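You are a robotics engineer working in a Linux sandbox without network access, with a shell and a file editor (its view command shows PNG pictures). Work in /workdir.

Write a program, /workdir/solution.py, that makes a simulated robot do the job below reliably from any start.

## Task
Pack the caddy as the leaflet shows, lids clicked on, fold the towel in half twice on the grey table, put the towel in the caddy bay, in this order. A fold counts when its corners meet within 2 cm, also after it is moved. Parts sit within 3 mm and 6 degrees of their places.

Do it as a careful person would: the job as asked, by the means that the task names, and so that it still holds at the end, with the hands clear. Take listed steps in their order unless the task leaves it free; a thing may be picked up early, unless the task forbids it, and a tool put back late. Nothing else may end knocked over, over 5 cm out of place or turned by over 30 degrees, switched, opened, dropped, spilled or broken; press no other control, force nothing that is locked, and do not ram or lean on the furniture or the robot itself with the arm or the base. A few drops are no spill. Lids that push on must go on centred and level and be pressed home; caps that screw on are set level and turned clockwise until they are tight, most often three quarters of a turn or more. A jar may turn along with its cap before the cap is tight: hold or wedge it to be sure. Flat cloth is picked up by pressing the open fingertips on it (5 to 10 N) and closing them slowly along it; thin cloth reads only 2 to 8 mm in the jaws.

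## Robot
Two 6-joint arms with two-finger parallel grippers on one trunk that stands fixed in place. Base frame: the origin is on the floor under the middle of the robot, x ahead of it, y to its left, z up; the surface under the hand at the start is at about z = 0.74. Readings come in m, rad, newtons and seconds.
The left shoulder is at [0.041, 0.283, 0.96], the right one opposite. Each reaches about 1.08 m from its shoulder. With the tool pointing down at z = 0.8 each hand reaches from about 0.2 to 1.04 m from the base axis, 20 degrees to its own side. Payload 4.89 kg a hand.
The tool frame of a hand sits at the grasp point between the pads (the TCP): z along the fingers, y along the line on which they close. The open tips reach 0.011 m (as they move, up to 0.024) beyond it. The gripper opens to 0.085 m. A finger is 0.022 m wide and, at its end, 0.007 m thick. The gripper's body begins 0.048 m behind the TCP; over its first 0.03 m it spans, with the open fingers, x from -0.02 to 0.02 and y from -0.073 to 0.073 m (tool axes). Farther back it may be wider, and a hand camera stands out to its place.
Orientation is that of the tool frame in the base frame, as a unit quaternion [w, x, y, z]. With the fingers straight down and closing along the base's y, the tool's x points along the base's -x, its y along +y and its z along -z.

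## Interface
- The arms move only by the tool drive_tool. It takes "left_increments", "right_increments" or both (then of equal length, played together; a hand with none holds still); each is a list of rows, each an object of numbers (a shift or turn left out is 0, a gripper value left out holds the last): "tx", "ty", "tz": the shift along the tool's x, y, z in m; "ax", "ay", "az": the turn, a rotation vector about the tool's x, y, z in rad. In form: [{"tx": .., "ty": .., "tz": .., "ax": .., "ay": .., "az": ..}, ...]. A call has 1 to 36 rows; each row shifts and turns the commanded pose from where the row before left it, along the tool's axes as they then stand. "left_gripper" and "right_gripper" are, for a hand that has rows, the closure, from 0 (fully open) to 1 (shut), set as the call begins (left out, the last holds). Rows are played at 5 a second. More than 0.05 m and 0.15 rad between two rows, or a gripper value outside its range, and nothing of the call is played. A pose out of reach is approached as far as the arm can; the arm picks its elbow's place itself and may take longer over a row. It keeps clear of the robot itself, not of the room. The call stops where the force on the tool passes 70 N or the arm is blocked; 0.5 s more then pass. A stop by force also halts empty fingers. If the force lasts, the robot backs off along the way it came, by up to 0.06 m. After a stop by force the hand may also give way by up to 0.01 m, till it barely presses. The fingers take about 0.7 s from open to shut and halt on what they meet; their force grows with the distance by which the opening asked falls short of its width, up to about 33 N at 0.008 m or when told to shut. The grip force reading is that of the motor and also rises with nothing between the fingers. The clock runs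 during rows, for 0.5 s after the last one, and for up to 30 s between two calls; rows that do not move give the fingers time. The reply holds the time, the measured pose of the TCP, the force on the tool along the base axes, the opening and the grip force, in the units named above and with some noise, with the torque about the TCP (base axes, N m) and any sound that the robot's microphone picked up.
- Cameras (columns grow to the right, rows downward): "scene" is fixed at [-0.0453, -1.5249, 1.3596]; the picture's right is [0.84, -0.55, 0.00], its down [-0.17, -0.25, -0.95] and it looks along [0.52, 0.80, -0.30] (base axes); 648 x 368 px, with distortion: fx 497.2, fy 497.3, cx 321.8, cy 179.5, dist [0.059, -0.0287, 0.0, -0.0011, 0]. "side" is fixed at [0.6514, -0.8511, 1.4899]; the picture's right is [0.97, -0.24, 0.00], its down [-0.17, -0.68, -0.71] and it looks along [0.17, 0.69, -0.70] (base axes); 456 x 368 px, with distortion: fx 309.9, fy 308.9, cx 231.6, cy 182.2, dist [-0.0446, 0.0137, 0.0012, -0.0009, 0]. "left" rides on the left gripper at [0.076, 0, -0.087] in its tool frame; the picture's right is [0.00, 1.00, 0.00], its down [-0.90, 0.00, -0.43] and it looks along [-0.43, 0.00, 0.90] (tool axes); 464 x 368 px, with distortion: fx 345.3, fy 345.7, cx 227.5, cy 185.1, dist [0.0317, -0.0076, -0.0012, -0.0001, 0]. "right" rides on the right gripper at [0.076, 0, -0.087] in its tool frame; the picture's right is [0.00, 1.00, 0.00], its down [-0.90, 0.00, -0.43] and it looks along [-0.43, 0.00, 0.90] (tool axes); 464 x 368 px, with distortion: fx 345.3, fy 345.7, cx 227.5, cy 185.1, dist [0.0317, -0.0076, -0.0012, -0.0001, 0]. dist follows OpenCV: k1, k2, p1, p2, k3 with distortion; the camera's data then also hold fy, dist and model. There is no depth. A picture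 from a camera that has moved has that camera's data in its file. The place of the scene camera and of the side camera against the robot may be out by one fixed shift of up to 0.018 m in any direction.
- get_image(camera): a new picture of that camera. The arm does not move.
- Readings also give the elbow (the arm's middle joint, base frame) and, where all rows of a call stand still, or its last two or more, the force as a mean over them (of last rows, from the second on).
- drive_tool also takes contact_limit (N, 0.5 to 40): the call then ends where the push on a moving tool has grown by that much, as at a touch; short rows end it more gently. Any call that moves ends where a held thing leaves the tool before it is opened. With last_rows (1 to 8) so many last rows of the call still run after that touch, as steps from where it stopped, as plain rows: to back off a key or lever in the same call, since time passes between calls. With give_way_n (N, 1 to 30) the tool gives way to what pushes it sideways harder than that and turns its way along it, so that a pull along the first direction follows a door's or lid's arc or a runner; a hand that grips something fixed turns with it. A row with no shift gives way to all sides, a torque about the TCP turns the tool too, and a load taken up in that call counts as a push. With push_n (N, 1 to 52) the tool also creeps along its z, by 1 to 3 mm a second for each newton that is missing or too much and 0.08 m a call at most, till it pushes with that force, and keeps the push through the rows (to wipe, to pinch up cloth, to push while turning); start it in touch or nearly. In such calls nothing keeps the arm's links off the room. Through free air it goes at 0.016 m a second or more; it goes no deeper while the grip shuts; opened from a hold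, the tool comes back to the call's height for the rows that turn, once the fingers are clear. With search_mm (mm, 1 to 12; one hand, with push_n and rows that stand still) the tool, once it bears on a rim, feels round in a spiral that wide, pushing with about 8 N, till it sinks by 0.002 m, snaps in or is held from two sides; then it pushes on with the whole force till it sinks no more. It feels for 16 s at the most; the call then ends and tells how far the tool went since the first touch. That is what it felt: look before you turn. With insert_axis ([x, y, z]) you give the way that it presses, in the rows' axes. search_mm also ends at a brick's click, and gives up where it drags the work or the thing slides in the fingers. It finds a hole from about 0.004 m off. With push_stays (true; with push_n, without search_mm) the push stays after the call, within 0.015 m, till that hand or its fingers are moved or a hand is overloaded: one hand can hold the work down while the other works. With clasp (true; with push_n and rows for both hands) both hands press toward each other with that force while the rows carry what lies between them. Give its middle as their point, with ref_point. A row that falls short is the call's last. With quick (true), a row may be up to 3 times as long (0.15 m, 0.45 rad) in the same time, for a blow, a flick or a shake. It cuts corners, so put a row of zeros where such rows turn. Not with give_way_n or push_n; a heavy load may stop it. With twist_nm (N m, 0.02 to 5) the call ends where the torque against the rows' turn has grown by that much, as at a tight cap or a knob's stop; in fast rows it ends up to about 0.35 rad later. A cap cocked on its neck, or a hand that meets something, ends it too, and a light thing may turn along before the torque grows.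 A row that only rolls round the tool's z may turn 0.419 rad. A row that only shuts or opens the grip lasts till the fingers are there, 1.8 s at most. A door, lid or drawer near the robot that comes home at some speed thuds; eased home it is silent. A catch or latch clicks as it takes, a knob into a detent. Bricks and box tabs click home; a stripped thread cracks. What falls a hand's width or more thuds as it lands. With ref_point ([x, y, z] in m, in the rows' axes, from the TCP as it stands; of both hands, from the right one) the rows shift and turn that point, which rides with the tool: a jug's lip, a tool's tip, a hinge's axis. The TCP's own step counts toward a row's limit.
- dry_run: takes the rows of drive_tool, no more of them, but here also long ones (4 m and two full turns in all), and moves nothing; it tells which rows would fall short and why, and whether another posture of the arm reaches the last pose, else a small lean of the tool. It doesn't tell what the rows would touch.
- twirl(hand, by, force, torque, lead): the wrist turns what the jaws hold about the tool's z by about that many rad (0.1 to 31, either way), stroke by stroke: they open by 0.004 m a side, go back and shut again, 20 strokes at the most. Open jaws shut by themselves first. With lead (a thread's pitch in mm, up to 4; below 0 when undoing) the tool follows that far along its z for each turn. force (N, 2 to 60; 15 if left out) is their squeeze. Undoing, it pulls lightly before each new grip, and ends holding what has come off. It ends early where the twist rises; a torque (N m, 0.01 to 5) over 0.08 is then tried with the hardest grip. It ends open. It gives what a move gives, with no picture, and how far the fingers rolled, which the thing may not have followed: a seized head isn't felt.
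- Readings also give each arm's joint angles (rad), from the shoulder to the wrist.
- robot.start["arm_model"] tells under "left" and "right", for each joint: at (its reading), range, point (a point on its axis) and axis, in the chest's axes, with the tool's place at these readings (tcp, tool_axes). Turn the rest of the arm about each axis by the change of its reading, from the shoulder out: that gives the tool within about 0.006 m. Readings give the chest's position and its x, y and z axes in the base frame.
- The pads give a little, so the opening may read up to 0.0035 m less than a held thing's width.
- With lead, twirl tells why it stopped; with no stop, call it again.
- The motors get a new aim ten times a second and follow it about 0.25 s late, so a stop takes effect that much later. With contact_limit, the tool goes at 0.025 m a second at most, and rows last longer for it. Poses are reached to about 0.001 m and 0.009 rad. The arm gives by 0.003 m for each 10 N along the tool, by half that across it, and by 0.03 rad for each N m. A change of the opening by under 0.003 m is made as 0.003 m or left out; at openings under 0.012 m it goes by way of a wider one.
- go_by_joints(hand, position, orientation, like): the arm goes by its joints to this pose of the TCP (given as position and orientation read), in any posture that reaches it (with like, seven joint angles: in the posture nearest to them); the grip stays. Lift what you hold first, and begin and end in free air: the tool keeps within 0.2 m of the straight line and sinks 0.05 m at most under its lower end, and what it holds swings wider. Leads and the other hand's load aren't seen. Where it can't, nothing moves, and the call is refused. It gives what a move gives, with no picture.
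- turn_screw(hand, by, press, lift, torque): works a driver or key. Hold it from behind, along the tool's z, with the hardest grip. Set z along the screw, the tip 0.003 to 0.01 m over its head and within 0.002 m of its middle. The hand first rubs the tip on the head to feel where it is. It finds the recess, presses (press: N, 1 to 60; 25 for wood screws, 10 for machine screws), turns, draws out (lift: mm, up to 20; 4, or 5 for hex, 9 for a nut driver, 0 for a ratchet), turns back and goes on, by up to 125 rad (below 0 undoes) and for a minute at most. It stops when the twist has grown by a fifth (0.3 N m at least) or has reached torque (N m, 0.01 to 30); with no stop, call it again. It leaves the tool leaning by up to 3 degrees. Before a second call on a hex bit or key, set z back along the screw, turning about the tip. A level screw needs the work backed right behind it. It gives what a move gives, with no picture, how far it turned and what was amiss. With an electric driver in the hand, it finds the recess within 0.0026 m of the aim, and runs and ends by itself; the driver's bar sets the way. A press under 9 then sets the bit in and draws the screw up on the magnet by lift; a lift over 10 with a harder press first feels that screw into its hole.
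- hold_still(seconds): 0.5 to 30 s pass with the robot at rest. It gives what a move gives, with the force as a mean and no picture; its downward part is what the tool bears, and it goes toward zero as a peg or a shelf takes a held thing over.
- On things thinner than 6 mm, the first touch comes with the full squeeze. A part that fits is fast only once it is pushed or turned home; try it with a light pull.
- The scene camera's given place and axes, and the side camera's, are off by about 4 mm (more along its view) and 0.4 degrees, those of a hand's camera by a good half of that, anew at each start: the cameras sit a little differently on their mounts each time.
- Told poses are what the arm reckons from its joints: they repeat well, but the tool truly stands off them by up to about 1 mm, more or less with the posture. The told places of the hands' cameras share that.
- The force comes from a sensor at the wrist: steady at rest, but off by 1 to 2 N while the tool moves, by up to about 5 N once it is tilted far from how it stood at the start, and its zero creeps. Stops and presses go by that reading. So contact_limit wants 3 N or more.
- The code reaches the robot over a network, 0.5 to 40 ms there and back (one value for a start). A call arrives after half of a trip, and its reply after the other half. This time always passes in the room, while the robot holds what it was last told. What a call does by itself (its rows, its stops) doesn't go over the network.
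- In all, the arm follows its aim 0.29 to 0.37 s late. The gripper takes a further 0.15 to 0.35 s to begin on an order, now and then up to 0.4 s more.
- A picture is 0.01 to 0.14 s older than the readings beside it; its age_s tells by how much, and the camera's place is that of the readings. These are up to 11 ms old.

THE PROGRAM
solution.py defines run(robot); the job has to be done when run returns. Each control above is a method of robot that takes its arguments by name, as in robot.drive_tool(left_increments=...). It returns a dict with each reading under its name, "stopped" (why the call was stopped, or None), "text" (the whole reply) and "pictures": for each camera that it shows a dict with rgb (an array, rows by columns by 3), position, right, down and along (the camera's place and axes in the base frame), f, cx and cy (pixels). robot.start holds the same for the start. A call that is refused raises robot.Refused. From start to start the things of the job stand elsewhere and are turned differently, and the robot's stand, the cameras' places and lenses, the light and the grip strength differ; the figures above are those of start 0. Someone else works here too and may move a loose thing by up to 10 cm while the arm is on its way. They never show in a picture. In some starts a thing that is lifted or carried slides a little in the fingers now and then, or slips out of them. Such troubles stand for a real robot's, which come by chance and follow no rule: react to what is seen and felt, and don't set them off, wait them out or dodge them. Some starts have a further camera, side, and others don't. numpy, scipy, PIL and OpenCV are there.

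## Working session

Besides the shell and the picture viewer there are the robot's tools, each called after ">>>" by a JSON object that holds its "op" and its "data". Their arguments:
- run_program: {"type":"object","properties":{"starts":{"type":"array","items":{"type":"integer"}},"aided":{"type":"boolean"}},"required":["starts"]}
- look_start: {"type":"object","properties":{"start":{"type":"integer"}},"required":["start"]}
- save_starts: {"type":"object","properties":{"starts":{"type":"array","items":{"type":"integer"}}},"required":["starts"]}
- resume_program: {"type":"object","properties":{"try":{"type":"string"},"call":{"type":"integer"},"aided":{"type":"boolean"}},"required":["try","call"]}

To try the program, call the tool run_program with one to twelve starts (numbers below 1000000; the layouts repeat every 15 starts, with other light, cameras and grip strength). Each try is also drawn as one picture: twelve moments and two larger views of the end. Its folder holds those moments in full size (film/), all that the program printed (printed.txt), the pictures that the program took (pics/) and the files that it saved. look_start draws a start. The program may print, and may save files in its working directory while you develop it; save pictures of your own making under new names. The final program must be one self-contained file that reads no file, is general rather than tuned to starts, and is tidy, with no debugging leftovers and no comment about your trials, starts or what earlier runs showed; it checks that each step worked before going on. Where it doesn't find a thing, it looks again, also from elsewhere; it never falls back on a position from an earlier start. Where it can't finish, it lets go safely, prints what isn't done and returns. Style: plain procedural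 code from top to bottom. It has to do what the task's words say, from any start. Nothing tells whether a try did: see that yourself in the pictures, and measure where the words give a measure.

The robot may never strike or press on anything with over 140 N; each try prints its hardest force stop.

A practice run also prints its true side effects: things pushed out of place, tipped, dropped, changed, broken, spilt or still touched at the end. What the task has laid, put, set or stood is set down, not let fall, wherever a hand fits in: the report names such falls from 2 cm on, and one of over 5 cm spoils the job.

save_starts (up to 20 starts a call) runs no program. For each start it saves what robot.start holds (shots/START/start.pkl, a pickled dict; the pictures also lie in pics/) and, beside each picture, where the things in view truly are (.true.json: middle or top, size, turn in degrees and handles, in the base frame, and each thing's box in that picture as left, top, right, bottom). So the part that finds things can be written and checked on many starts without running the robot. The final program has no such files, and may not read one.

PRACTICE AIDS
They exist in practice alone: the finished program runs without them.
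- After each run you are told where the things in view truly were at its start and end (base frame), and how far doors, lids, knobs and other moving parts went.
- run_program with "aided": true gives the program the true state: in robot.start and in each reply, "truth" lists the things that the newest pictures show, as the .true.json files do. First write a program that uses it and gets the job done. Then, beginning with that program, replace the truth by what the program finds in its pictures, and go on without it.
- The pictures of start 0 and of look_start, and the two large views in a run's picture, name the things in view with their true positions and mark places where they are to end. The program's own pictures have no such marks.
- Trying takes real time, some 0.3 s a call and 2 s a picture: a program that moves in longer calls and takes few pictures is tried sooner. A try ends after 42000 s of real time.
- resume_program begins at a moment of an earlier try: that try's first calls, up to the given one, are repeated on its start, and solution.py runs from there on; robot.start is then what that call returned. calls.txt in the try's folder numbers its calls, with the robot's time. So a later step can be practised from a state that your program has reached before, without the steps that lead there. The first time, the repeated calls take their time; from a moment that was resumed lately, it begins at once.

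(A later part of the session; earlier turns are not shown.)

```bash
cd /workdir && cat src/c_vision.py
```

```text
# ---------------------------------------------------------------- seeing

def make_view(picture, hand, pose, opening):
    """A picture without distortion or colour cast, with its camera and what the fingers hide."""
    lens = np.array([[picture["f"], 0, picture["cx"]], [0, picture.get("fy", picture["f"]), picture["cy"]],
                     [0, 0, 1.0]])
    size = picture["rgb"].shape[1::-1]
    maps = cv2.initUndistortRectifyMap(lens, np.array(picture.get("dist", np.zeros(5)), float), None, lens,
                                       size, cv2.CV_32FC1)
    rgb = cv2.remap(picture["rgb"].astype(np.float32), *maps, cv2.INTER_CUBIC, borderMode=cv2.BORDER_REPLICATE)
    view = {"hand": hand, "lens": lens, "size": size, "position": np.array(picture["position"], float),
            "axes": np.array([picture["right"], picture["down"], picture["along"]], float)}
    view["clear"] = np.zeros(size[::-1], np.uint8)
    view["clear"][3:-3, 3:-3] = 1
    for side in (-1, 1):
        finger = [(x * half, side * (opening / 2 + y), tip_reach(opening) + z) for x in (-1, 1)
                  for half, y, z in ((0.013, -0.002, 0.001), (0.013, 0.009, 0.001), (0.014, 0.021, -0.025),
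                                     (0.018, 0.062 - opening / 3, -0.06), (0.013, -0.003, -0.06))]
        corners = project(view, pose[:3] + np.array(finger) @ tool_axes(pose).T)
        cv2.fillConvexPoly(view["clear"], cv2.convexHull(corners.astype(np.int32)), 0)
    if hand not in state["white"]:
        pixels = cv2.blur(rgb, (5, 5))[view["clear"] > 0]
        top = pixels.max(1)
        grey = np.median(pixels[(pixels.min(1) > 0.78 * top) & (top > 50) & (top < 235)], axis=0)
        state["white"][hand] = (grey / grey.mean()).astype(np.float32)
    view["rgb"] = np.maximum(rgb, 0) / state["white"][hand]
    view["grey"] = view["rgb"].mean(2)
    view["hsv"] = cv2.cvtColor(cv2.GaussianBlur(view["rgb"], (0, 0), 0.8), cv2.COLOR_RGB2HSV)
    return view


def look(hand):
    picture = state["robot"].get_image(camera=hand)["pictures"][hand]
    return make_view(picture, hand, pose_of(hand), float(reading(hand, "opening")))


def camera(view):
    """Position and axes of the view's camera, put right by what is known of its mount."""
    mount = state["mount"][view["hand"]]
    return view["position"] + mount[:3] @ view["axes"], Rotation.from_rotvec(mount[3:]).as_matrix() @ view["axes"]


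def project(view, points):
    position, axes = camera(view)
    seen = (np.asarray(points, float) - position) @ (view["lens"] @ axes).T
    return seen[..., :2] / np.maximum(seen[..., 2:], 0.01)


def on_level(view, pixels, z):
    """Where the lines of sight through pixels meet the level plane at height z."""
    position, axes = camera(view)
    pixels = np.asarray(pixels, float)
    sight = np.concatenate([pixels, np.ones_like(pixels[..., :1])], -1) @ np.linalg.inv(view["lens"] @ axes).T
    return (position + sight * (z - position[2]) / np.minimum(sight[..., 2:], -1e-6))[..., :2]


def sample(image, pixels):
    pixels = np.asarray(pixels, np.float32)
    flat = pixels.reshape(-1, pixels.shape[-2], 2)
    values = cv2.remap(image.astype(np.float32), flat[..., 0], flat[..., 1], cv2.INTER_LINEAR)
    return values.reshape(pixels.shape[:-1] + image.shape[2:])


def plan_grid(middle, half_x, half_y, cell):
    """Table points as a picture: x grows with the row and y with the column."""
    xs, ys = (np.arange(-half, half, cell) for half in (half_x, half_y))
    return np.stack(np.meshgrid(xs + middle[0], ys + middle[1], indexing="ij"), -1)


def plan_view(view, image, grid, z):
    return sample(image, project(view, np.dstack([grid, np.full(grid.shape[:2], z)])))


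def painted(view, colour, faint=False):
    """The mask of a colour; a faint one also counts where a sheen washes it out."""
    hue, tolerance, least, most = PAINT[colour]
    h, s, v = cv2.split(view["hsv"])
    return ((np.abs(wrapped(h - hue, 360)) < tolerance + 4 * faint) & (s > least * (1 - 0.4 * faint)) & (s <= most)
            & (v > 14) & (view["clear"] > 0)).astype(np.uint8)


def tint(view, colour):
    """How much of a colour each pixel has, in a measure that mixes evenly across a blurred edge."""
    pure = cv2.cvtColor(np.array([[[PAINT[colour][0], 1, 1]]], np.float32), cv2.COLOR_HSV2RGB)[0, 0]
    return view["rgb"] @ unit(pure - pure.mean())


def blobs(mask, least):
    """The pixels (column, row) of each patch of a mask, the largest first."""
    count, labels, stats, _ = cv2.connectedComponentsWithStats(mask.astype(np.uint8))
    order = sorted(range(1, count), key=lambda k: -stats[k, cv2.CC_STAT_AREA])
    return [np.argwhere(labels == k)[:, ::-1] for k in order if stats[k, cv2.CC_STAT_AREA] >= least]


def disc_mean(image, radius):
    reach = int(np.ceil(radius))
    disc = (np.hypot(*np.mgrid[-reach:reach + 1, -reach:reach + 1]) <= radius).astype(np.float32)
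    return cv2.filter2D(image.astype(np.float32), -1, disc / disc.sum(), borderType=cv2.BORDER_CONSTANT)


# A shape is a list of convex parts; each part is given by the closed loops that span it.

def loop(corners, spacing):
    corners = np.array(corners, float)
    return np.concatenate([np.linspace(a, b, max(1, int(length(b - a) / spacing)), endpoint=False)
                           for a, b in zip(corners, np.roll(corners, -1, 0))])


def box_part(x0, x1, y0, y1, heights, spacing):
    return [loop([(x0, y0, z), (x1, y0, z), (x1, y1, z), (x0, y1, z)], spacing) for z in heights]


def round_shape(profile):
    angles = np.arange(60) * np.pi / 30
    rings = [np.c_[radius * heading(angles).T, np.full(60, z)] for radius, z in profile]
    return [[a, b] for a, b in zip(rings, rings[1:])]


def caddy_shape():
    return [box_part(-0.096, 0.1, -0.1375, 0.1375, (TABLE, BAY_TOP), 0.005),
            box_part(0.094, 0.165, -0.1375, 0.1375, (TABLE, ROW_TOP), 0.005),
            box_part(-0.064, 0.0134, -0.1925, -0.135, (TABLE, TABLE + 0.0125), 0.005)]


def bottle_shape(foot):
    profile = [(0.028, z) for z in np.arange(0.003, 0.065, 0.01)]
    profile += [(0.027, 0.072), (0.025, 0.087), (0.027, 0.102), (0.028, 0.112), (NECK / 2, 0.124),
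                (NECK / 2, 0.132), (NECK / 2, BOTTLE_HEIGHT)]
    return round_shape([(radius, foot + z) for radius, z in profile])


def lid_shape(foot):
    return round_shape([(LID_WIDTH / 2, foot), (LID_WIDTH / 2, foot + LID_HEIGHT - 0.001)])


def display_shape(foot):
    return [box_part(DISPLAY_X - 0.0083, DISPLAY_X + 0.0083, -0.0174, 0.0174, [foot + WATCH_HEIGHT], 0.001)]


def divider_shape(foot):
    """The bright upper edge of a divider: its top and the two bevels."""
    edge = [(-0.0315, 0.056), (-0.0157, DIVIDER_HEIGHT), (0.0157, DIVIDER_HEIGHT), (0.0315, 0.056)]
    return [[loop([(x0, -0.0015, foot + z0), (x1, -0.0015, foot + z1), (x1, 0.0015, foot + z1),
                   (x0, 0.0015, foot + z0)], 0.0007)] for (x0, z0), (x1, z1) in zip(edge, edge[1:])]


def outline(view, shape, place):
    """The points of a shape on its outline in a view, and the outward direction there."""
    fine = 3
    filled = np.zeros((view["size"][1] * fine, view["size"][0] * fine), np.uint8)
    points, ahead = [], []
    for part in shape:
        corners = (project(view, placed(place, np.concatenate(part))) + 0.5) * fine - 0.5
        cv2.fillConvexPoly(filled, cv2.convexHull(np.round(corners * 16).astype(np.int32)), 1, shift=4)
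        for ring in part:
            points.append((ring + np.roll(ring, -1, 0)) / 2)
            ahead.append(np.roll(ring, -1, 0))
    points, ahead = np.concatenate(points), np.concatenate(ahead)
    pixels = project(view, placed(place, points))
    normals = unit(project(view, placed(place, ahead)) - pixels)[:, ::-1] * [1, -1]
    outer, inner = (sample(filled, (pixels + way * 0.7 * normals + 0.5) * fine - 0.5) > 0.5 for way in (1, -1))
    normals[outer] *= -1
    keep = (outer != inner) & (sample(view["clear"], pixels) > 0.99)
    return points[keep], pixels[keep], normals[keep]


def find_edges(view, colour, pixels, normals, search):
    """How far out along each normal the thing ends, in pixels; not a number where that isn't seen.

    The thing is known by its colour or by being "light" or "dark" against what is around it.
    """
    steps = np.arange(-search - 2, search + 2.01, 0.5)
    lines = pixels[:, None] + steps[:, None] * normals[:, None]
    image = tint(view, colour) if colour in PAINT else view["grey"] * (1 if colour == "light" else -1)
    profile = sample(cv2.GaussianBlur(image, (0, 0), 0.7), lines)
    fall = (profile[:, :-2] - profile[:, 2:]) * (sample(view["clear"], lines)[:, 1:-1] > 0.99)
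    if colour in PAINT:
        inside, outside = (sample(painted(view, colour, way < 0 and colour in COLOURS),
                                  lines[:, 1:-1] + way * 2.5 * normals[:, None]) for way in (-1, 1))
        allowed = (inside > 0.5) & (outside < 0.5)
    else:
        allowed = np.ones(fall.shape, bool)
    allowed[:, :2] = allowed[:, -2:] = False
    rows = np.arange(len(pixels))
    best = np.clip(np.argmax(fall * allowed, 1), 1, fall.shape[1] - 2)
    before, peak, after = (fall[rows, best + k] for k in (-1, 0, 1))
    offsets = steps[best + 1] + 0.25 * (after - before) / np.maximum(2 * peak - before - after, 1e-6)
    good = allowed[rows, best] & (peak >= np.maximum(before, after)) & (peak > (1.5 if colour in PAINT else 3.0))
    return np.where(good, offsets - 0.3 * (colour in PAINT), np.nan)


def fit(views, shape, colour, place, searches=(12, 5, 2.5), free="xyh"):
    """Fit a shape's outline to the edges in views.

    What may change: x, y, the heading (h), the height (z) and the mount of the views' camera (m).
    Gives the place, the change of height and the share of the outline that lies on an edge.
    """
    hand = views[0]["hand"]
    values = np.array([*place, 0.0, *state["mount"][hand]])
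    chosen = np.array([name in free for name in "xyhzmmmmmm"])
    expected = np.array([0.05, 0.05, 0.3, 0.02, 0.003, 0.003, 0.003, 0.006, 0.006, 0.006])
    centre = np.array([*place, 0.0, *np.zeros(6)])
    share = 0.0

    def misses(trial, marks):
        values[chosen] = trial
        state["mount"][hand] = values[4:].copy()
        return np.concatenate([((project(view, placed(values, points + [0, 0, values[3]])) - edges) * normals).sum(1)
                               for view, points, edges, normals in marks] + [((values - centre) / expected)[chosen]])

    for search in searches:
        marks, total = [], 0
        lifted = [[ring + [0, 0, values[3]] for ring in part] for part in shape]
        for view in views:
            points, pixels, normals = outline(view, lifted, values)
            if len(points) < 10:
                continue
            offsets = find_edges(view, colour, pixels, normals, search)
            seen = ~np.isnan(offsets)
            total += len(points)
            marks.append((view, points[seen] - [0, 0, values[3]], (pixels + offsets[:, None] * normals)[seen],
                          normals[seen]))
        if sum(len(mark[1]) for mark in marks) < 12:
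            return values[:3], values[3], 0.0
        best = least_squares(misses, values[chosen], args=(marks,), loss="cauchy", f_scale=search / 4,
                             x_scale=expected[chosen], max_nfev=25).x
        share = np.sum(np.abs(misses(best, marks)[:-chosen.sum()]) < 1.5) / total
    return values[:3], values[3], share


# ---------------------------------------------------------------- finding the things

def table_grid(cell):
    return plan_grid((0.87, -0.12), 0.3, 0.78, cell)


def compartment(colour, aside=(0.0, 0.0)):
    """The place of a bottle in the caddy's row."""
    y = (1.5 - state["order"].index(colour)) * PITCH
    return np.array([*placed(state["caddy"], np.add((ROW_X, y), aside)), state["caddy"][2]])


def ground(point):
    """The height of the table, or of the caddy's floor, at a point."""
    point = relative(state["caddy"], point)
    inside = np.all(np.abs(point - (0.034, 0.0)) < (0.129, 0.136)) or np.all(np.abs(point - POCKET) < (0.036, 0.027))
    return CADDY_FLOOR if inside else TABLE


def under_leaflet(points):
    """Which table points lie under or behind the leaflet, whose pictures look like the parts."""
    behind, aside = np.moveaxis(points - state["rack"][:2], -1, 0)
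    return (behind > 0.1) & (np.abs(aside + 0.075) < 0.27)


def caddy_only(view):
    """The view without the bottles and lids that may stand before the caddy's outline."""
    covered = cv2.dilate(sum(painted(view, colour) for colour in COLOURS), np.ones((13, 13), np.uint8))
    return {**view, "clear": view["clear"] * (covered == 0)}


def past_bottles(view):
    """The view without what the bottles, where they are known, hide in it."""
    clear = view["clear"].copy()
    for thing in BOTTLES:
        place = compartment(thing[1]) if thing in state["stowed"] else state["loose"].get(thing)
        if place is not None:
            top = LID_SEAT + LID_HEIGHT if ("lid", thing[1]) in state["stowed"] else CADDY_FLOOR + BOTTLE_HEIGHT
            corners = project(view, placed(place, np.concatenate(round_shape([(0.032, TABLE), (0.032, top)])[0])))
            cv2.fillConvexPoly(clear, cv2.convexHull(np.clip(corners, -9999, 9999).astype(np.int32)), 0)
    return {**view, "clear": clear}


def find_table_edge(view):
    """The x of the table's near edge, where the dark floor ends in a view from over the table."""
    grid = plan_grid(state["caddy"][:2] - (0.2, 0.0), 0.1, 0.2, 0.0005)
    grey, clear = (plan_view(view, image, grid, TABLE) for image in (view["grey"], view["clear"]))
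    steps = np.log((grey[6:] + 8) / (grey[:-6] + 8)) * (clear[6:] * clear[:-6] > 0.99)
    return grid[3 + np.argmax(np.median(steps, 1)), 0, 0]


def find_caddy(view):
    """The caddy's place: blue just inside its outline and not just outside."""
    view, grid, guesses = caddy_only(view), table_grid(0.005), []
    blue, clear = (plan_view(view, image, grid, TABLE + 0.03) for image in (painted(view, "blue"), view["clear"]))
    for angle in np.arange(-30, 31, 4) * DEGREE:
        points = relative((0.0, 0.0, angle), plan_grid((0.0, 0.0), 0.25, 0.25, 0.005))
        outside = (np.abs(points - (0.0345, 0.0)) - (0.1305, 0.1375)).max(-1)
        scores = cv2.filter2D(2 * blue - clear, -1, -np.sign(outside) * (np.abs(outside) < 0.03),
                              borderType=cv2.BORDER_CONSTANT)
        guesses.append((scores.max(), *grid[np.unravel_index(np.argmax(scores), scores.shape)], angle))
    place, _, share = fit([view], caddy_shape(), "blue", max(guesses)[1:], (16, 10, 5, 2.5))
    return place if share > 0.55 and len(outline(view, caddy_shape(), place)[0]) > 80 else None


def round_part(kind, foot):
    return bottle_shape(foot) if kind == "bottle" else lid_shape(foot)


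def find_round(views, kind, colour):
    """The place of the bottle or the lid of a colour, outside the caddy's bottle row."""
    cell = 0.003
    grid = table_grid(cell)
    views = [past_bottles(view) if kind == "lid" else view for view in views]
    inside, seen, around = np.zeros((3, *grid.shape[:2]))
    for view in views:
        mask = painted(view, colour)
        for z in ((0.015, 0.045, 0.075, 0.11, 0.135) if kind == "bottle" else (0.01,)):
            paint, clear = (plan_view(view, image, grid, TABLE + z) for image in (mask, view["clear"]))
            inside += disc_mean(paint, 0.022 / cell)
            seen += disc_mean(clear, 0.022 / cell)
            if kind == "lid":
                around += (25 * disc_mean(paint, 0.04 / cell) - 16 * disc_mean(paint, 0.032 / cell)) / 9
    score = (inside - 2 * around) / (seen + (1.0 if kind == "bottle" else 0.2))
    score[np.all(np.abs(relative(state["caddy"], grid) - (ROW_X, 0.0)) < (0.05, 0.15), axis=-1)] = 0
    score[under_leaflet(grid)] = 0
    for _ in range(3):
        point = grid[np.unravel_index(np.argmax(score), score.shape)]
        if score.max() < 0.4:
            break
        score[length(grid - point) < 0.03] = 0
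        shape = round_part(kind, ground(point))
        for view in sorted(views, key=lambda view: -len(outline(view, shape, (*point, 0.0))[0])):
            place, _, share = fit([view], shape, colour, (*point, 0.0), (8, 4, 2.5), "xy")
            if share > 0.5 and length(place[:2] - point) < 0.015:
                return place
    return None


def find_watch(view, foot=TABLE):
    """The stopwatch's place, heading toward its buttons: a light display off the middle of a black case."""
    view, grid = past_bottles(view), table_grid(0.0015)
    grey, clear = (plan_view(view, image, grid, foot + WATCH_HEIGHT) for image in (view["grey"], view["clear"]))
    red = plan_view(view, tint(view, "red") * painted(view, "red"), grid, foot + WATCH_HEIGHT / 2)
    dark = cv2.morphologyEx(grey, cv2.MORPH_OPEN, cv2.getStructuringElement(cv2.MORPH_ELLIPSE, (15, 15)))
    found = []
    for patch in blobs((grey > 1.7 * dark + 12) & (clear > 0.99) & ~under_leaflet(grid), 130):
        middle, sides, angle = cv2.minAreaRect(grid[patch[:, 1], patch[:, 0]].astype(np.float32))
        if not (0.028 < max(sides) < 0.042 and 0.011 < min(sides) < 0.024) or clear[length(grid - middle) < 0.035].mean() < 0.9:
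            continue
        angle = angle * DEGREE + (np.pi / 2 if sides[0] > sides[1] else 0.0)
        signs = []
        for way in (angle, angle + np.pi):
            ahead, aside = np.moveaxis(relative((*middle, way), grid), -1, 0)
            buttons = np.hypot(ahead - 0.024, np.abs(aside) - 0.0105) < 0.005
            beyond_case = (np.abs(ahead - 0.034) < 0.004) & (np.abs(aside) < 0.01)
            signs.append(red[buttons].max(initial=0) + grey[beyond_case].sum() / 70)
        angle += np.pi * np.argmax(signs)
        place, _, share = fit([view], display_shape(foot), "light",
                              (*(middle - DISPLAY_X * heading(angle)), wrapped(angle)), (4, 2.5))
        if share > 0.7:
            found.append((max(signs) - min(signs), place))
    return max(found, key=lambda item: item[0])[1] if found else None


def find_rack(view):
    """The place of the wooden rack behind the caddy, heading along its grooves."""
    grid = table_grid(0.002)
    wood = plan_view(view, painted(view, "brown"), grid, TABLE + 0.015) > 0.5
    wood = cv2.morphologyEx(wood.astype(np.uint8), cv2.MORPH_CLOSE, np.ones((9, 9), np.uint8))
    for patch in blobs(cv2.morphologyEx(wood, cv2.MORPH_OPEN, np.ones((9, 9), np.uint8)), 400):
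        middle, sides, angle = cv2.minAreaRect(grid[patch[:, 1], patch[:, 0]].astype(np.float32))
        if 0.06 < max(sides) < 0.13 and 0.025 < min(sides) < 0.07:
            return np.array([*middle, wrapped(angle * DEGREE + (np.pi / 2 if sides[0] > sides[1] else 0.0), np.pi)])
    return None


def find_dividers(view, rack):
    """The places of the dividers in a view along the rack: thin light edges of a known course."""
    xs = np.linspace(-0.03, 0.03, 21)
    course = np.c_[xs, 0 * xs, CADDY_FLOOR + DIVIDER_HEIGHT - np.maximum(np.abs(xs) - 0.0157, 0) * 1.27]
    grid = plan_grid((0.0, 0.0), 0.036, 0.06, 0.001)
    grey = cv2.GaussianBlur(view["grey"], (0, 0), 1.0)
    angles = rack[2] + np.arange(-12, 13, 3) * DEGREE
    scores = []
    for angle in angles:
        points = np.pad(placed(rack, grid), ((0, 0), (0, 0), (0, 1)))[:, :, None] + placed((0, 0, angle), course)
        across = np.array([*(0.0035 * heading(angle + np.pi / 2)), 0.0])
        edge, *flanks = (sample(grey, project(view, points + side * across)) for side in (0, -1, 1))
        scores.append(np.tanh(5 * (edge / (np.maximum(*flanks) + 1) - 1)).mean(-1))
    scores, found = np.array(scores), []
    for _ in range(3):
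        k, row, column = np.unravel_index(np.argmax(scores), scores.shape)
        if scores[k, row, column] < 0.25:
            break
        scores[:, np.abs(grid[..., 1] - grid[row, column, 1]) < 0.025] = 0
        place, _, share = fit([view], divider_shape(CADDY_FLOOR), "light", (*placed(rack, grid[row, column]), angles[k]),
                              (3, 2, 1.5))
        if share > 0.5:
            found.append(place)
    return sorted(found, key=lambda place: place[1])


def towel_plan(view, cell, z=TABLE + 0.005):
    """A plan of the table, and in it the mask of the towel and of what the view shows."""
    grid = plan_grid((0.8, 0.0), 0.35, 0.7, cell)
    mask = painted(view, "pink") & ((view["hsv"][..., 1] < 0.62) | (painted(view, "red") == 0))
    cloth, clear = (plan_view(view, image, grid, z) for image in (mask, view["clear"]))
    return grid, cv2.morphologyEx((cloth > 0.5).astype(np.uint8), cv2.MORPH_OPEN, np.ones((3, 3), np.uint8)), clear > 0.99


def find_towel(view, cell):
    """Points all over the towel."""
    grid, cloth, _ = towel_plan(view, cell)
    patches = blobs(cloth, 0.008 / cell ** 2)
    return grid[patches[0][:, 1], patches[0][:, 0]] if patches else None


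def towel_outline(view, z=TABLE + 0.005):
    """The towel's outline, anticlockwise in steps of a millimetre, and which of its points are truly seen."""
    grid, cloth, clear = towel_plan(view, 0.001, z)
    contours = cv2.findContours(cloth, cv2.RETR_EXTERNAL, cv2.CHAIN_APPROX_NONE)[0]
    contour = max(contours, key=cv2.contourArea, default=None)
    if contour is None or cv2.contourArea(contour) < 600:
        raise Trouble("can't see the towel")
    columns, rows = contour[:, 0].T
    points = uniform_filter1d(grid[rows, columns], 3, axis=0, mode="wrap")
    seen = cv2.erode(clear.astype(np.uint8), np.ones((7, 7), np.uint8))[rows, columns] > 0
    gone = np.concatenate([[0.0], np.cumsum(length(np.diff(points, axis=0)))])
    index = np.searchsorted(gone, np.arange(0.0, gone[-1], 0.001))
    return points[index], seen[index]


def towel_corners(points, seen, span=40):
    """The outward corners of an outline: the tip, the two edges' ways from it, its angle and its crookedness."""
    before, after = np.roll(points, span // 2, 0) - points, np.roll(points, -(span // 2), 0) - points
    angles = (bearing(before.T) - bearing(after.T)) % (2 * np.pi)
    corners = []
    for k in np.flatnonzero((angles < 135 * DEGREE) & (angles <= minimum_filter1d(angles, span, mode="wrap"))):
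        sides = [np.take(np.arange(len(points)), k + way * np.arange(6, span), mode="wrap") for way in (1, -1)]
        sides = [points[side[seen[side]]] for side in sides]
        if not seen[k] or min(map(len, sides)) < 12:
            continue
        lines = [np.linalg.svd(side - side.mean(0), full_matrices=False) for side in sides]
        ways = np.array([axes[0] * np.sign(axes[0] @ (side.mean(0) - points[k])) for side, (_, _, axes) in zip(sides, lines)])
        normals = np.array([axes[1] for _, _, axes in lines])
        tip = np.linalg.lstsq(normals, [normal @ side.mean(0) for normal, side in zip(normals, sides)], rcond=None)[0]
        corners.append({"tip": tip if length(tip - points[k]) < 0.006 else points[k], "ways": ways,
                        "angle": np.arccos(np.clip(ways[0] @ ways[1], -1, 1)), "index": k,
                        "crooked": max(spread[1] for _, spread, _ in lines) / np.sqrt(span) + length(tip - points[k]) / 5})
    return corners


def square_corner(points, seen, way):
    """Where two edges of an outline meet, toward a diagonal way; the tip itself may curl and isn't used."""
    offsets = np.abs(points - points[np.argmax(points @ way)])
    edges = [seen & (offsets[:, k] < 0.03) & (np.abs(offsets[:, 1 - k] - 0.046) < 0.02) for k in (0, 1)]
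    if not all(edge.any() for edge in edges):
        raise Trouble("a corner of the towel isn't square")
    return np.array([np.median(points[edge, k]) for k, edge in enumerate(edges)])


def read_leaflet(view):
    """The colours of the four round bottle tops in the leaflet's plan, from the robot's left."""
    blue = painted(view, "blue") | (view["grey"] < 0.45 * np.percentile(view["grey"], 90))
    spots = []
    for colour in COLOURS:
        hue, tolerance = PAINT[colour][:2]
        h, s, _ = cv2.split(view["hsv"])
        for patch in blobs((np.abs(wrapped(h - hue, 360)) < tolerance + 2) & (s > 0.45) & (view["clear"] > 0), 50):
            middle, radius = cv2.minEnclosingCircle(patch.astype(np.float32))
            ring = np.array(middle) + (1.2 * radius + 1) * heading(np.arange(24) * np.pi / 12).T
            if len(patch) > 0.55 * np.pi * radius ** 2 and sample(blue, ring).mean() > 0.5:
                spots.append((colour, np.array(middle), radius))
    for _, middle, radius in spots:
        row = [(on_level(view, pixel, TABLE)[1], colour) for colour, pixel, _ in spots
               if length(pixel - middle) < 9.5 * radius and abs(pixel[1] - middle[1]) < 1.5 * radius]
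        if sorted(colour for _, colour in row) == sorted(COLOURS):
            return [colour for _, colour in sorted(row, reverse=True)]
    return None
```

```bash
cd /workdir && cat src/d_pack.py
```

```text
# ---------------------------------------------------------------- keeping clear

def slot(y):
    """The place of a divider in the caddy's row."""
    return np.array([*placed(state["caddy"], (ROW_X, y)), state["caddy"][2]])


def filled_slots():
    return [slot(y) for y in state["filled"]]


def obstacles(without=None):
    """What stands on the table, as rounded upright blocks: x, y, heading, half sides, rounding, top."""
    caddy, rack = state["caddy"], state["rack"]
    parts = [(-0.0945, 0.0, 0.002, 0.1375, BAY_TOP), (0.0, 0.136, 0.096, 0.002, BAY_TOP),
             (0.0, -0.136, 0.096, 0.002, BAY_TOP), (*POCKET, 0.039, 0.03, TABLE + 0.0125)]
    for side in (-1, 1):
        parts += [(ROW_X + side * 0.034, 0.0, 0.002, 0.1375, ROW_TOP), (ROW_X, side * 0.136, 0.0355, 0.002, ROW_TOP)]
    blocks = [(*placed(caddy, part[:2]), caddy[2], *part[2:4], 0.0, part[4]) for part in parts]
    blocks += [(*place, 0.028, 0.0015, 0.0, CADDY_FLOOR + DIVIDER_HEIGHT) for place in state["racked"] + filled_slots()]
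    blocks.append((*rack, 0.02, 0.047, 0.0, RACK_TOP))
    blocks += [(rack[0] + 0.1 + behind, rack[1] - 0.075, 0.0, 0.1, 0.225, 0.0, TABLE + height)
               for behind, height in ((0.095, 0.03), (0.12, 0.1), (0.15, 0.3))]
    blocks += [(*place, *SIZES[thing[0]][:3], ground(place) + SIZES[thing[0]][3])
               for thing, place in state["loose"].items() if thing != without]
    for kind, colour in state["stowed"]:
        if kind in ("bottle", "lid"):
            radius, top = (0.028, CADDY_FLOOR + BOTTLE_HEIGHT) if kind == "bottle" else (0.02, LID_SEAT + SPOUT_TOP)
            blocks.append((*compartment(colour), 0.0, 0.0, radius, top))
    blocks += [(*point, 0.0, 0.0, 0.0, 0.02, TABLE + 0.05) for point in state["towel"]]
    return np.array(blocks)


def beside(blocks, points):
    """How far each point is from each block, seen from above."""
    offsets = points[..., None, :2] - blocks[:, :2]
    sides = np.stack([(offsets * heading(blocks[:, 2] + turn).T).sum(-1) for turn in (0.0, np.pi / 2)], -1)
    return length(np.maximum(np.abs(sides) - blocks[:, 3:5], 0.0)) - blocks[:, 5]


def hand_balls(opening):
    """The hand as balls (x, y, z, radius) in the tool frame; the last eight are the fingertips."""
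    tip = tip_reach(opening)
    balls = [(0.0, 0.0, -0.09, 0.042), (0.0, 0.0, -0.14, 0.045), (0.0, 0.0, -0.19, 0.05), (0.0, 0.0, -0.242, 0.06),
             (0.082, 0.0, -0.095, 0.028), (0.045, 0.0, -0.115, 0.02)]
    for side in (-1, 1):
        balls += [(0.0, side * 0.05, -0.063, 0.023), (0.0, side * (opening / 4 + 0.031), -0.036, 0.017),
                  (0.0, side * (opening / 2 + 0.01), tip - 0.032, 0.013)]
    balls += [(x, side * (opening / 2 + 0.0035), tip - z, 0.005) for side in (-1, 1) for x in (-0.007, 0.007)
              for z in (0.004, 0.016)]
    return np.array(balls)


def clearance(blocks, hand, pose, opening):
    """The least room between the hand with its wrist and the things or the table."""
    balls = hand_balls(opening)
    points = np.vstack([wrist_joints(hand, pose)[1:], pose[:3] + balls[:, :3] @ tool_axes(pose).T])
    radii = np.array([0.06, 0.06, *balls[:, 3]])
    level, above = beside(blocks, points), points[:, 2:] - blocks[:, 6]
    apart = np.where((level > 0) & (above > 0), np.hypot(level, above), np.maximum(level, above)).min(1)
    return min((apart - radii).min(), (points[:, 2] - radii - TABLE)[:-8].min())


def least_heights(poses, margin):
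    """How high the TCP has to be at each pose for the hand and its load to pass over everything."""
    held = state["held"]
    blocks = obstacles(held["thing"])
    balls = np.vstack([hand_balls(held["width"])[:-4], held["load"]])
    offsets = balls[:, :3] @ np.swapaxes(tool_axes(poses), 1, 2)
    near = beside(blocks, poses[:, None, :3] + offsets) < balls[:, 3:] + margin
    under = np.array([*balls[:-1, 3], 0.0]) - offsets[..., 2]
    return np.maximum((np.where(near, blocks[:, 6], 0.0).max(-1) + under).max(-1), TABLE + under[:, -1]) + 0.015


def carry(goal):
    """Take what a hand holds to a pose: low over the table, and round the things rather than over them."""
    hand = state["held"]["hand"]
    start = pose_of(hand)

    def poses_at(points):
        gone, left = length(points - start[:2]), length(points - goal[:2])
        poses = start + np.outer(gone / (gone + left + 1e-9), goal - start)
        poses[:, :2] = points
        return poses

    grid = plan_grid((start + goal) / 2, *(np.abs(goal - start)[:2] / 2 + 0.16), 0.01)
    points = grid.reshape(-1, 2)
    heights = np.concatenate([least_heights(poses_at(line), 0.02) for line in grid])
    too_far = length(points - PAN_AXIS[hand][:2]) - length(np.array([start, goal])[:, :2] - PAN_AXIS[hand][:2]).max()
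    toll = 40 * (heights - heights.min()) + 100 * np.maximum(too_far, 0) + 100 * np.maximum(0.66 - points[:, 0], 0)
    first, last = (np.argmin(length(points - pose[:2])) for pose in (start, goal))
    links = cKDTree(points).query_pairs(0.015, output_type="ndarray").T
    costs = length(points[links[0]] - points[links[1]]) * (1 + toll[links].mean(0))
    onward = dijkstra(coo_matrix((costs, links), shape=(len(points),) * 2), False, last, True)[1]
    way = [first]
    while way[-1] != last:
        way.append(onward[way[-1]])
    way = np.array([start[:2]] * 3 + list(points[way[1:-1]]) + [goal[:2]] * 3)
    poses = poses_at(np.vstack([start[:2], uniform_filter1d(way, 5, axis=0, mode="nearest")[1:-1], goal[:2]]))
    heights = maximum_filter1d(least_heights(poses, 0.008), 3)
    heights[-1] = max(heights[-1], goal[2])
    apart = length(poses[:, None, :2] - poses[:, :2])
    poses[:, 2] = (heights - 2 * apart).max(1)
    step = 0.016 if state["held"]["thing"][0] == "bottle" else 0.03
    move(hand, *(within_reach(hand, pose, 0.004) for pose in [*poses[:-1:2], poses[-1]]), step=step, rest=1)
    if abs(reading(hand, "opening") - state["held"]["width"]) > 0.006:
        state["held"] = None
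        raise Trouble("what the hand held slipped out of the fingers")


def travel(hand, goal, height=0.96, **options):
    """Take an empty hand to a pose by way of a height at which it clears everything."""
    here = pose_of(hand)
    ways = [within_reach(hand, at_height(pose, height)) for pose in (here, goal) if pose[2] < height - 0.005]
    move(hand, *ways, goal, **options)


def overview_pose(hand):
    return pose_at((0.62, 0.30, 1.2), -35 * DEGREE, 5 * DEGREE) if hand == "left" else pose_at((0.7, -0.4, 1.2))


# ---------------------------------------------------------------- taking stock

def lookouts():
    """Poses from which the right hand's camera sees the table, part by part."""
    return [pose_at((x, y, z), yaw * DEGREE, tilt * DEGREE) for x, y, z, yaw, tilt in (
        (0.70, -0.45, 1.2, 0, 0), (0.74, -0.16, 1.18, 0, 10), (0.72, -0.66, 1.18, 0, 5), (0.84, -0.3, 1.1, 20, 10),
        (0.66, -0.08, 1.15, 35, 10), (0.92, -0.45, 1.05, -90, 0), (0.92, -0.45, 1.05, 90, 0), (0.6, -0.35, 1.25, 0, -10))]


def search_for(name, finder, first=()):
    """Look from one pose after another until the finder makes out its thing."""
    for pose in [*first, *lookouts()]:
        travel("right", within_reach("right", pose), rest=1, opening=FULL_OPENING)
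        found = finder(look("right"))
        if found is not None:
            return found
    raise Trouble(f"can't find the {name}")


def above_caddy(yaw=0.0):
    middle = placed(state["caddy"], (0.04, -0.01))
    return pose_at((*(middle - 0.04 * heading(yaw)), 1.1), yaw)


def calibrate():
    """See the caddy from three sides and from close by, and learn from it how the right camera sits."""
    views = []
    for pose in (above_caddy(np.pi / 2), above_caddy(), above_caddy(-np.pi / 2),
                 pose_at((*placed(state["caddy"], (0.1, 0.0)), 0.97), -np.pi / 2),
                 pose_at((*placed(state["caddy"], (0.1, 0.0)), 0.97), state["caddy"][2])):
        move("right", pose, rest=2)
        views.append(look("right"))
    place, _, share = fit(views, caddy_shape(), "blue", state["caddy"], (12, 6, 3, 2), "xyhm")
    if share < 0.6:
        state["mount"]["right"] = np.zeros(6)
        raise Trouble("the views of the caddy don't agree")
    state["caddy"] = place
    state["edge"] = np.mean([find_table_edge(view) for view in (views[0], views[2])])


def track_caddy(view):
    """Make sure, as far as a view shows it, that the caddy stands where it was; a good view measures it anew."""
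    view = caddy_only(view)
    view["clear"] = view["clear"] * (cv2.GaussianBlur(view["grey"], (0, 0), 3) > 30)
    shown = len(outline(view, caddy_shape(), state["caddy"])[0])
    place, _, share = fit([view], caddy_shape(), "blue", state["caddy"], (8, 4, 2.5))
    note("track", place - state["caddy"], shown, share)
    if shown > 30 and share < 0.25:
        raise Trouble("the caddy isn't where it was seen")
    if shown > 45 and share > 0.75:
        state["caddy"] = place


def refind_caddy():
    state["caddy"] = search_for("caddy", find_caddy, [above_caddy()])


def locate(things):
    """Look over the table until the things are seen, noting all that lies about; gives those that were."""
    views, seen = [look("left")], set()
    towel = find_towel(views[0], 0.025)
    if towel is not None:
        state["towel"] = towel
    for pose in lookouts()[1:]:
        travel("right", within_reach("right", pose), rest=1, opening=FULL_OPENING)
        views = [look("right"), *views[-2:]]
        for thing in [*BOTTLES, *LIDS, WATCH]:
            if thing not in state["stowed"] | seen:
                place = find_watch(views[0]) if thing == WATCH else find_round(views, *thing)
                if place is not None:
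                    state["loose"][thing] = place
                    seen.add(thing)
        if seen.issuperset(things) and state["stowed"].union(state["loose"]).issuperset([*BOTTLES, *LIDS, WATCH]):
            break
    return [thing for thing in things if thing in seen]


# ---------------------------------------------------------------- dividers

def holding_divider(place, above=0.0):
    """The pose of the hand that holds an upright divider by its faces."""
    return tips_at((*place[:2], CADDY_FLOOR + DIVIDER_HEIGHT - DIVIDER_GRIP + above), place[2], 15 * DEGREE, 0.003)


def racked_dividers():
    rack = state["rack"]
    side_view = pose_at((*placed(rack, (-0.02, 0.0)), 0.94), rack[2] - np.pi / 2)
    travel("right", within_reach("right", side_view), rest=2, opening=FULL_OPENING)
    return find_dividers(look("right"), rack)


def pick_divider(place):
    """Take a divider out of the rack and lift it clear of the others."""
    grasp = holding_divider(place)
    move("right", within_reach("right", at_height(grasp, 0.94)), raised(grasp, 0.04), opening=0.02, rest=1)
    again, _, share = fit([look("right")], divider_shape(CADDY_FLOOR), "light", place, (4, 2.5), "y")
    if share < 0.35 or length(again[:2] - place[:2]) > 0.002:
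        raise Trouble("the divider isn't where it was seen")
    if feel("right", grasp, 6.0):
        raise Trouble("the fingers met something over the rack")
    settle("right", grasp)
    if not 0.0005 < set_jaws("right", 0.0) < 0.006:
        set_jaws("right", 0.02)
        raise Trouble("missed the divider")
    state["held"] = {"hand": "right", "thing": DIVIDER, "opening": 0.016, "groove": place}
    move("right", raised(grasp, 0.03), within_reach("right", raised(grasp, 0.088), 0.004), step=0.02)


def lower_divider(seat, rim):
    """Feel the held divider into the slot at a place, whose rim has this height, and let it go there."""
    entry = rim - CADDY_FLOOR
    for aside in ((0, 0), (-2, 0), (2, 0), (-4, 0), (4, 0), (0, -1.7), (0, 1.7), (-6, 0), (6, 0)):
        place = (*placed(seat, np.array(aside) / 1000), seat[2])
        move("right", at_height(pose_of("right"), holding_divider(place, entry + 0.008)[2]),
             holding_divider(place, entry + 0.008), rest=1)
        settle("right", holding_divider(place, entry + 0.008))
        feel("right", holding_divider(place, entry - 0.012), 6.0, 0.002)
        note("divider at", aside, (pose_of("right") - holding_divider(seat, entry))[:3] * 1000, reading("right", "force"))
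        if pose_of("right")[2] < holding_divider(place, entry - 0.0045)[2]:
            break
    else:
        raise Trouble("the divider doesn't enter its slot")
    feel("right", holding_divider(place, -0.006), 10.0, 0.005)
    if pose_of("right")[2] > holding_divider(seat, 0.0015)[2]:
        wait(["right"], 10, push_n=20, insert_axis=[float(value) for value in -tool_axes(pose_of("right"))[2]])
    short = pose_of("right")[2] - holding_divider(seat)[2]
    note("divider short", short, reading("right", "force"))
    if short > 0.012:
        raise Trouble("the divider sticks in its slot")
    release()
    move("right", at_height(pose_of("right"), 0.87))
    return short


def insert_divider(y):
    dividers = racked_dividers()
    if not dividers:
        state["rack"] = search_for("rack", find_rack)
        raise Trouble("no divider seen in the rack")
    pick_divider(dividers[0])

    def seat():
        return np.array([*placed(state["caddy"], (ROW_X, y)), state["caddy"][2]])

    move("right", holding_divider(seat(), 0.088), holding_divider(seat(), 0.072), step=0.025, rest=1)
    track_caddy(look("right"))
    if lower_divider(seat(), ROW_TOP) > 0.0015:
        top = tips_at((*seat()[:2], CADDY_FLOOR + DIVIDER_HEIGHT), seat()[2], 0.0, 0.0)
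        move("right", raised(top, 0.02), opening=0.0, rest=3)
        feel("right", raised(top, -0.006), 8.0, 0.002)
        note("divider top", pose_of("right")[2] - top[2])
        if pose_of("right")[2] > top[2] + 0.002:
            wait(["right"], 10, push_n=30)


# ---------------------------------------------------------------- picking up and setting down

def name_of(thing):
    return " ".join(thing[::-1])


def grasp_for(thing, place, yaw, tilt):
    """The pose that grasps a thing, the opening to come with and the width to be found."""
    point = place[:2]
    if thing[0] == "bottle":
        width = LID_WIDTH if ("lid", thing[1]) in state["stowed"] else NECK
        opening = 0.06
        ahead, z = 0.009 * np.sin(tilt), 0.127 + 0.009 * np.sin(tilt) ** 2
    elif thing[0] == "lid":
        opening, width = 0.066, LID_WIDTH
        ahead, z = 0.012 * np.sin(tilt), 0.003 + 0.011 * abs(np.sin(tilt))
    else:
        across = abs(wrapped(yaw - place[2], np.pi)) < np.pi / 4
        opening, width = (0.066, WATCH_WIDTH) if across else (0.078, WATCH_LENGTH)
        ahead, z = 0.0, 0.003 + 0.011 * abs(np.sin(tilt)) if across or tilt else 0.0145
    return tips_at((*(point + ahead * heading(yaw)), ground(place) + z), yaw, tilt, width), opening, width


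def plan_grasp(thing):
    """The cost, hand, yaw and tilt of the best grasp on a thing, and whether it can go into the caddy so."""
    place, blocks, plans = state["loose"][thing], obstacles(thing), []
    for hand in HANDS:
        outward = outward_yaw(hand, place)
        if thing == WATCH:
            ways = [(wrapped(place[2] + k * np.pi / 2), tilt) for k in range(4) for tilt in range(-48, 49, 8)]
        else:
            ways = [(outward + turn * DEGREE, tilt) for turn in range(-90, 91, 15)
                    for tilt in (0, 8, 16, 24, 32, 40, 44, 48, 52, 56, 60)]
            ways += [(outward + turn * DEGREE, -tilt) for turn in (-155, 155) for tilt in range(24, 61, 4)]
        for yaw, tilt in ways:
            pose, opening, width = grasp_for(thing, place, yaw, tilt * DEGREE)
            spare = min(spare_reach(hand, pose), spare_reach(hand, backed(pose, 0.045)))
            if spare < 0.005 or abs(yaw) > 170 * DEGREE:
                continue
            room = min(clearance(blocks, hand, backed(pose, back), opening) for back in (0.0, 0.025, 0.05))
            direct = hand == "right" and (0 <= tilt <= 40 if thing[0] == "bottle" else tilt == 0 and width != WATCH_WIDTH)
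            cost = (abs(tilt) + 10 * abs(yaw - outward) + 100 * (not direct) + 2000 * max(0.0, 0.016 - spare)
                    + 3000 * max(0.0, 0.015 - room) + 40000 * max(0.0, 0.004 - room))
            plans.append((cost, hand, yaw, tilt * DEGREE, direct))
    return min(plans, default=(np.inf, None, 0.0, 0.0, False))


def sight(view, thing):
    """A thing's place from close by, or None if it isn't about where it was."""
    place = state["loose"][thing]
    if thing == WATCH:
        fitted, _, share = fit([view], display_shape(ground(place)), "light", place, (12, 6, 2.5))
        found = find_watch(view, ground(place))
        return found if share < 0.7 or found is not None and length((found - fitted)[:2]) < 0.03 else fitted
    fitted, _, share = fit([view], round_part(thing[0], ground(place)), thing[1], place, (24, 10, 4, 2.5),
                           "xy" if view["hand"] == "right" else "xyz")
    return fitted if share > 0.22 else find_round([view], *thing)


def close_on(hand, thing, place, yaw, tilt, opening=None):
    """Come down on a thing from just above it and grip it."""
    grasp, usual, width = grasp_for(thing, place, yaw, tilt)
    opening = opening or usual
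    move(hand, backed(grasp, 0.035), opening=opening)
    if feel(hand, grasp, 5.0, 0.005):
        move(hand, backed(grasp, 0.045))
        raise Trouble(f"the fingers met something at the {name_of(thing)}")
    settle(hand, grasp)
    if not -0.0055 < set_jaws(hand, width - 0.008) - width < 0.006:
        set_jaws(hand, opening)
        move(hand, backed(grasp, 0.045))
        raise Trouble(f"missed the {name_of(thing)}")
    foot = (np.array([*place[:2], ground(place)]) - grasp[:3]) @ tool_axes(grasp)
    state["held"] = {"hand": hand, "thing": thing, "width": width, "opening": opening, "turn": yaw - place[2],
                     "tilt": tilt, "load": (*foot, np.hypot(*SIZES[thing[0]][:2]) + SIZES[thing[0]][2])}


def pick(thing):
    """Grasp a thing; True if it can go into the caddy in that grip."""
    for _ in range(4):
        _, hand, yaw, tilt, direct = plan_grasp(thing)
        if hand is None:
            raise Trouble(f"the {name_of(thing)} is out of reach")
        other = HANDS[hand == "left"]
        if length((pose_of(other) - overview_pose(other))[:3]) > 0.01:
            travel(other, overview_pose(other))
        travel(hand, backed(grasp_for(thing, state["loose"][thing], yaw, tilt)[0], 0.045), opening=0.08, rest=1)
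        place = sight(look(hand), thing)
        if place is None:
            raise Trouble(f"the {name_of(thing)} isn't where it was seen")
        change, state["loose"][thing] = place - state["loose"][thing], place
        if length(change[:2]) < 0.012 and abs(wrapped(change[2])) < 0.15:
            close_on(hand, thing, place, yaw + wrapped(change[2]), tilt)
            return direct
    raise Trouble(f"the {name_of(thing)} doesn't stay in place")


def release(opening=None):
    held, state["held"] = state["held"], None
    set_jaws(held["hand"], opening or held["opening"])
    state["loose"].pop(held["thing"], None)


def put_down():
    """Set what a hand holds on a free spot where the right hand can take it from straight above."""
    hand, thing, tilt = (state["held"][key] for key in ("hand", "thing", "tilt"))
    blocks, here = obstacles(thing), pose_of(hand)
    spots = plan_grid((0.78, state["rack"][1] + 0.15), 0.1, 0.45, 0.01).reshape(-1, 2)
    room = np.minimum(beside(blocks, spots).min(1), 0.085)
    for spot in spots[np.argsort(0.05 * (length(spots - state["caddy"][:2]) + length(spots - here[:2])) - room)]:
        yaw = np.clip(here[5] + outward_yaw(hand, spot) - outward_yaw(hand, here), -170 * DEGREE, 170 * DEGREE)
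        place = np.array([*spot, wrapped(yaw - state["held"]["turn"]) if thing == WATCH else 0.0])
        pose, opening, _ = grasp_for(thing, place, yaw, tilt)
        if (spare_reach("right", raised(grasp_for(thing, place, 0.0, 0.0)[0], 0.045)) > 0.025
                and spare_reach(hand, raised(pose, 0.1)) > 0.01 and clearance(blocks, hand, pose, opening) > 0.004):
            break
    else:
        raise Trouble("no free spot on the table")
    carry(raised(pose, 0.012))
    feel(hand, raised(pose, -0.015), 4.0)
    release()
    state["loose"][thing] = place
    move(hand, backed(pose_of(hand), 0.05))


def fetch(thing):
    """End with the thing in the right hand, in a grip that suits the caddy."""
    for _ in range(3):
        if pick(thing):
            return
        put_down()
    raise Trouble(f"no good grip on the {name_of(thing)}")


# ---------------------------------------------------------------- bottles, lids and stopwatch

def bottle_offset(view, colour):
    """How far a bottle stands from the middle of its compartment."""
    shape = bottle_shape(CADDY_FLOOR)[-4:]
    if ("lid", colour) in state["stowed"]:
        shape = bottle_shape(CADDY_FLOOR)[7:-2] + lid_shape(LID_SEAT)
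    place, _, share = fit([view], shape, colour, compartment(colour), (14, 5, 2.5), "xy")
    note("bottle off", colour, relative(compartment(colour), place), share)
    return relative(compartment(colour), place) * (share > 0.25)


def shift_bottle(colour, off, aim, yaw, tilt):
    """Slide a bottle that stands off the middle of its compartment to where it is aimed."""
    thing = ("bottle", colour)
    close_on("right", thing, compartment(colour, off), yaw, tilt, 0.062 if ("lid", colour) in state["stowed"] else 0.056)
    goal = grasp_for(thing, compartment(colour, aim), yaw, tilt)[0]
    move("right", raised(pose_of("right"), 0.0015), raised(goal, 0.0015), rest=1)
    settle("right", raised(goal, 0.0015))
    feel("right", raised(goal, -0.004), 4.0, 0.002)
    release()
    move("right", backed(goal, 0.045), rest=1)


def stow_bottle(colour):
    thing = ("bottle", colour)
    fetch(thing)
    tilt = state["held"]["tilt"]

    def standing(above=0.0):
        return raised(grasp_for(thing, compartment(colour), state["caddy"][2], tilt)[0], above)

    carry(standing(0.088))
    track_caddy(look("right"))
    move("right", standing(0.086))
    feel("right", standing(-0.008), 4.0, 0.005)
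    note("bottle short", pose_of("right")[2] - standing()[2], reading("right", "force"))
    if pose_of("right")[2] > standing(0.015)[2]:
        move("right", standing(0.088), step=0.02)
        raise Trouble("the bottle doesn't go into its compartment")
    release(0.054)
    state["stowed"].add(thing)
    move("right", backed(standing(), 0.045), rest=1)
    off = state["mouth"][colour] = bottle_offset(look("right"), colour)
    if length(off) > 0.0022:
        shift_bottle(colour, off, -0.3 * off, state["caddy"][2], tilt)
        state["mouth"][colour] = bottle_offset(look("right"), colour)


def centre_bottles():
    """Measure the closed bottles against the caddy, and slide those that have strayed to the middle."""
    aims = {}
    for last in (False, False, False, True):
        travel("right", above_caddy(), rest=1, opening=FULL_OPENING)
        view = look("right")
        track_caddy(view)
        offsets = {colour: bottle_offset(view, colour) for colour in COLOURS}
        strayed = [colour for colour in COLOURS if length(offsets[colour]) > 0.0017]
        if last or not strayed:
            return
        for colour in strayed:
            aims[colour] = aims[colour] - 0.7 * offsets[colour] if colour in aims else np.zeros(2)
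            yaw = state["caddy"][2] - np.pi / 2
            move("right", raised(grasp_for(("bottle", colour), compartment(colour), yaw, 0.0)[0], 0.07))
            shift_bottle(colour, offsets[colour], aims[colour], yaw, 0.0)


def press_lid(mouth):
    """Press a lid home with a fingertip on either side of its spout."""
    top = tips_at((*mouth[:2], LID_SEAT + LID_HEIGHT), mouth[2], 0.0, 0.024)
    move("right", raised(top, 0.01))
    set_jaws("right", 0.024)
    feel("right", raised(top, -0.006), 5.0, 0.002)
    note("lid top", pose_of("right")[2] - top[2], reading("right", "force"))
    for push in (25, 40, 52, 52):
        if "snap" not in state["heard"]:
            wait(["right"], 8, push_n=push)
            note("lid press", push, pose_of("right")[2] - top[2], reading("right", "force"))
    home = "snap" in state["heard"] or pose_of("right")[2] < top[2] + 0.0008
    follow({"right": [raised(top, 0.03)]}, openings={"right": 0.03})
    move("right", raised(top, 0.035))
    return home


def click_lid(colour):
    thing = ("lid", colour)
    fetch(thing)

    def on_bottle(above=0.0):
        mouth = compartment(colour, state["mouth"][colour])
        return raised(grasp_for(thing, mouth, mouth[2], 0.0)[0], BOTTLE_HEIGHT + above)

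    carry(on_bottle(0.02))
    track_caddy(look("right"))
    move("right", on_bottle(0.008), rest=1)
    settle("right", on_bottle(0.008))
    state["heard"] = ""
    feel("right", on_bottle(-0.018), 6.0, 0.002)
    note("lid touch", pose_of("right")[2] - on_bottle()[2], reading("right", "force"))
    wait(["right"], 6, push_n=16)
    note("lid push", pose_of("right")[2] - on_bottle()[2], reading("right", "force"))
    if not on_bottle(-0.022)[2] < pose_of("right")[2] < on_bottle(-0.005)[2]:
        move("right", on_bottle(0.02), step=0.01)
        raise Trouble("the lid doesn't go onto its bottle")
    release(0.054)
    state["stowed"].add(thing)
    if "snap" not in state["heard"] and not press_lid(compartment(colour, state["mouth"][colour])):
        print("Not done: no click from the", name_of(thing))


def stow_watch():
    if not locate([WATCH]):
        raise Trouble("can't find the stopwatch")
    fetch(WATCH)
    turn = wrapped(state["held"]["turn"])

    def pocket(aside=0.0):
        return np.array([*placed(state["caddy"], np.add(POCKET, (0.0, aside))), state["caddy"][2]])

    def lying(above=0.0, aside=0.0):
        return raised(grasp_for(WATCH, pocket(aside), pocket()[2] + turn, 0.0)[0], above)

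    carry(lying(0.05, -0.006))
    meant, foot = pocket(-0.006), CADDY_FLOOR + pose_of("right")[2] - lying()[2]
    place, _, share = fit([look("right")], display_shape(foot), "light", meant, (12, 6, 2.5))
    note("watch in hand", place - meant, share)
    off = np.array([*(meant - place)[:2], 0.0, 0.0, 0.0, meant[2] - place[2]]) * (share > 0.6)
    if not feel("right", lying(0.016, -0.006) + off, 4.0):
        for aside in (0.0, -0.0015, 0.0015):
            move("right", lying(0.016, aside) + off, rest=1)
            settle("right", lying(0.016, aside) + off)
            feel("right", lying(-0.006, aside) + off, 4.0, 0.003)
            note("watch short", aside, pose_of("right")[2] - lying()[2], reading("right", "force"))
            if pose_of("right")[2] < lying(0.004)[2]:
                break
    if pose_of("right")[2] > lying(0.006)[2]:
        move("right", lying(0.05, -0.006), step=0.02)
        raise Trouble("the stopwatch doesn't go into its pocket")
    release()
    move("right", lying(0.06), rest=1)
    state["loose"][WATCH] = pocket()
    place = sight(look("right"), WATCH)
    travel("right", above_caddy(), rest=1, opening=FULL_OPENING)
    track_caddy(look("right"))
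    note("watch off", None if place is None else place - pocket())
    if place is None or length((place - pocket())[:2]) > 0.0025 or abs(wrapped(place[2] - pocket()[2])) > 5 * DEGREE:
        raise Trouble("the stopwatch doesn't lie right in its pocket")
```

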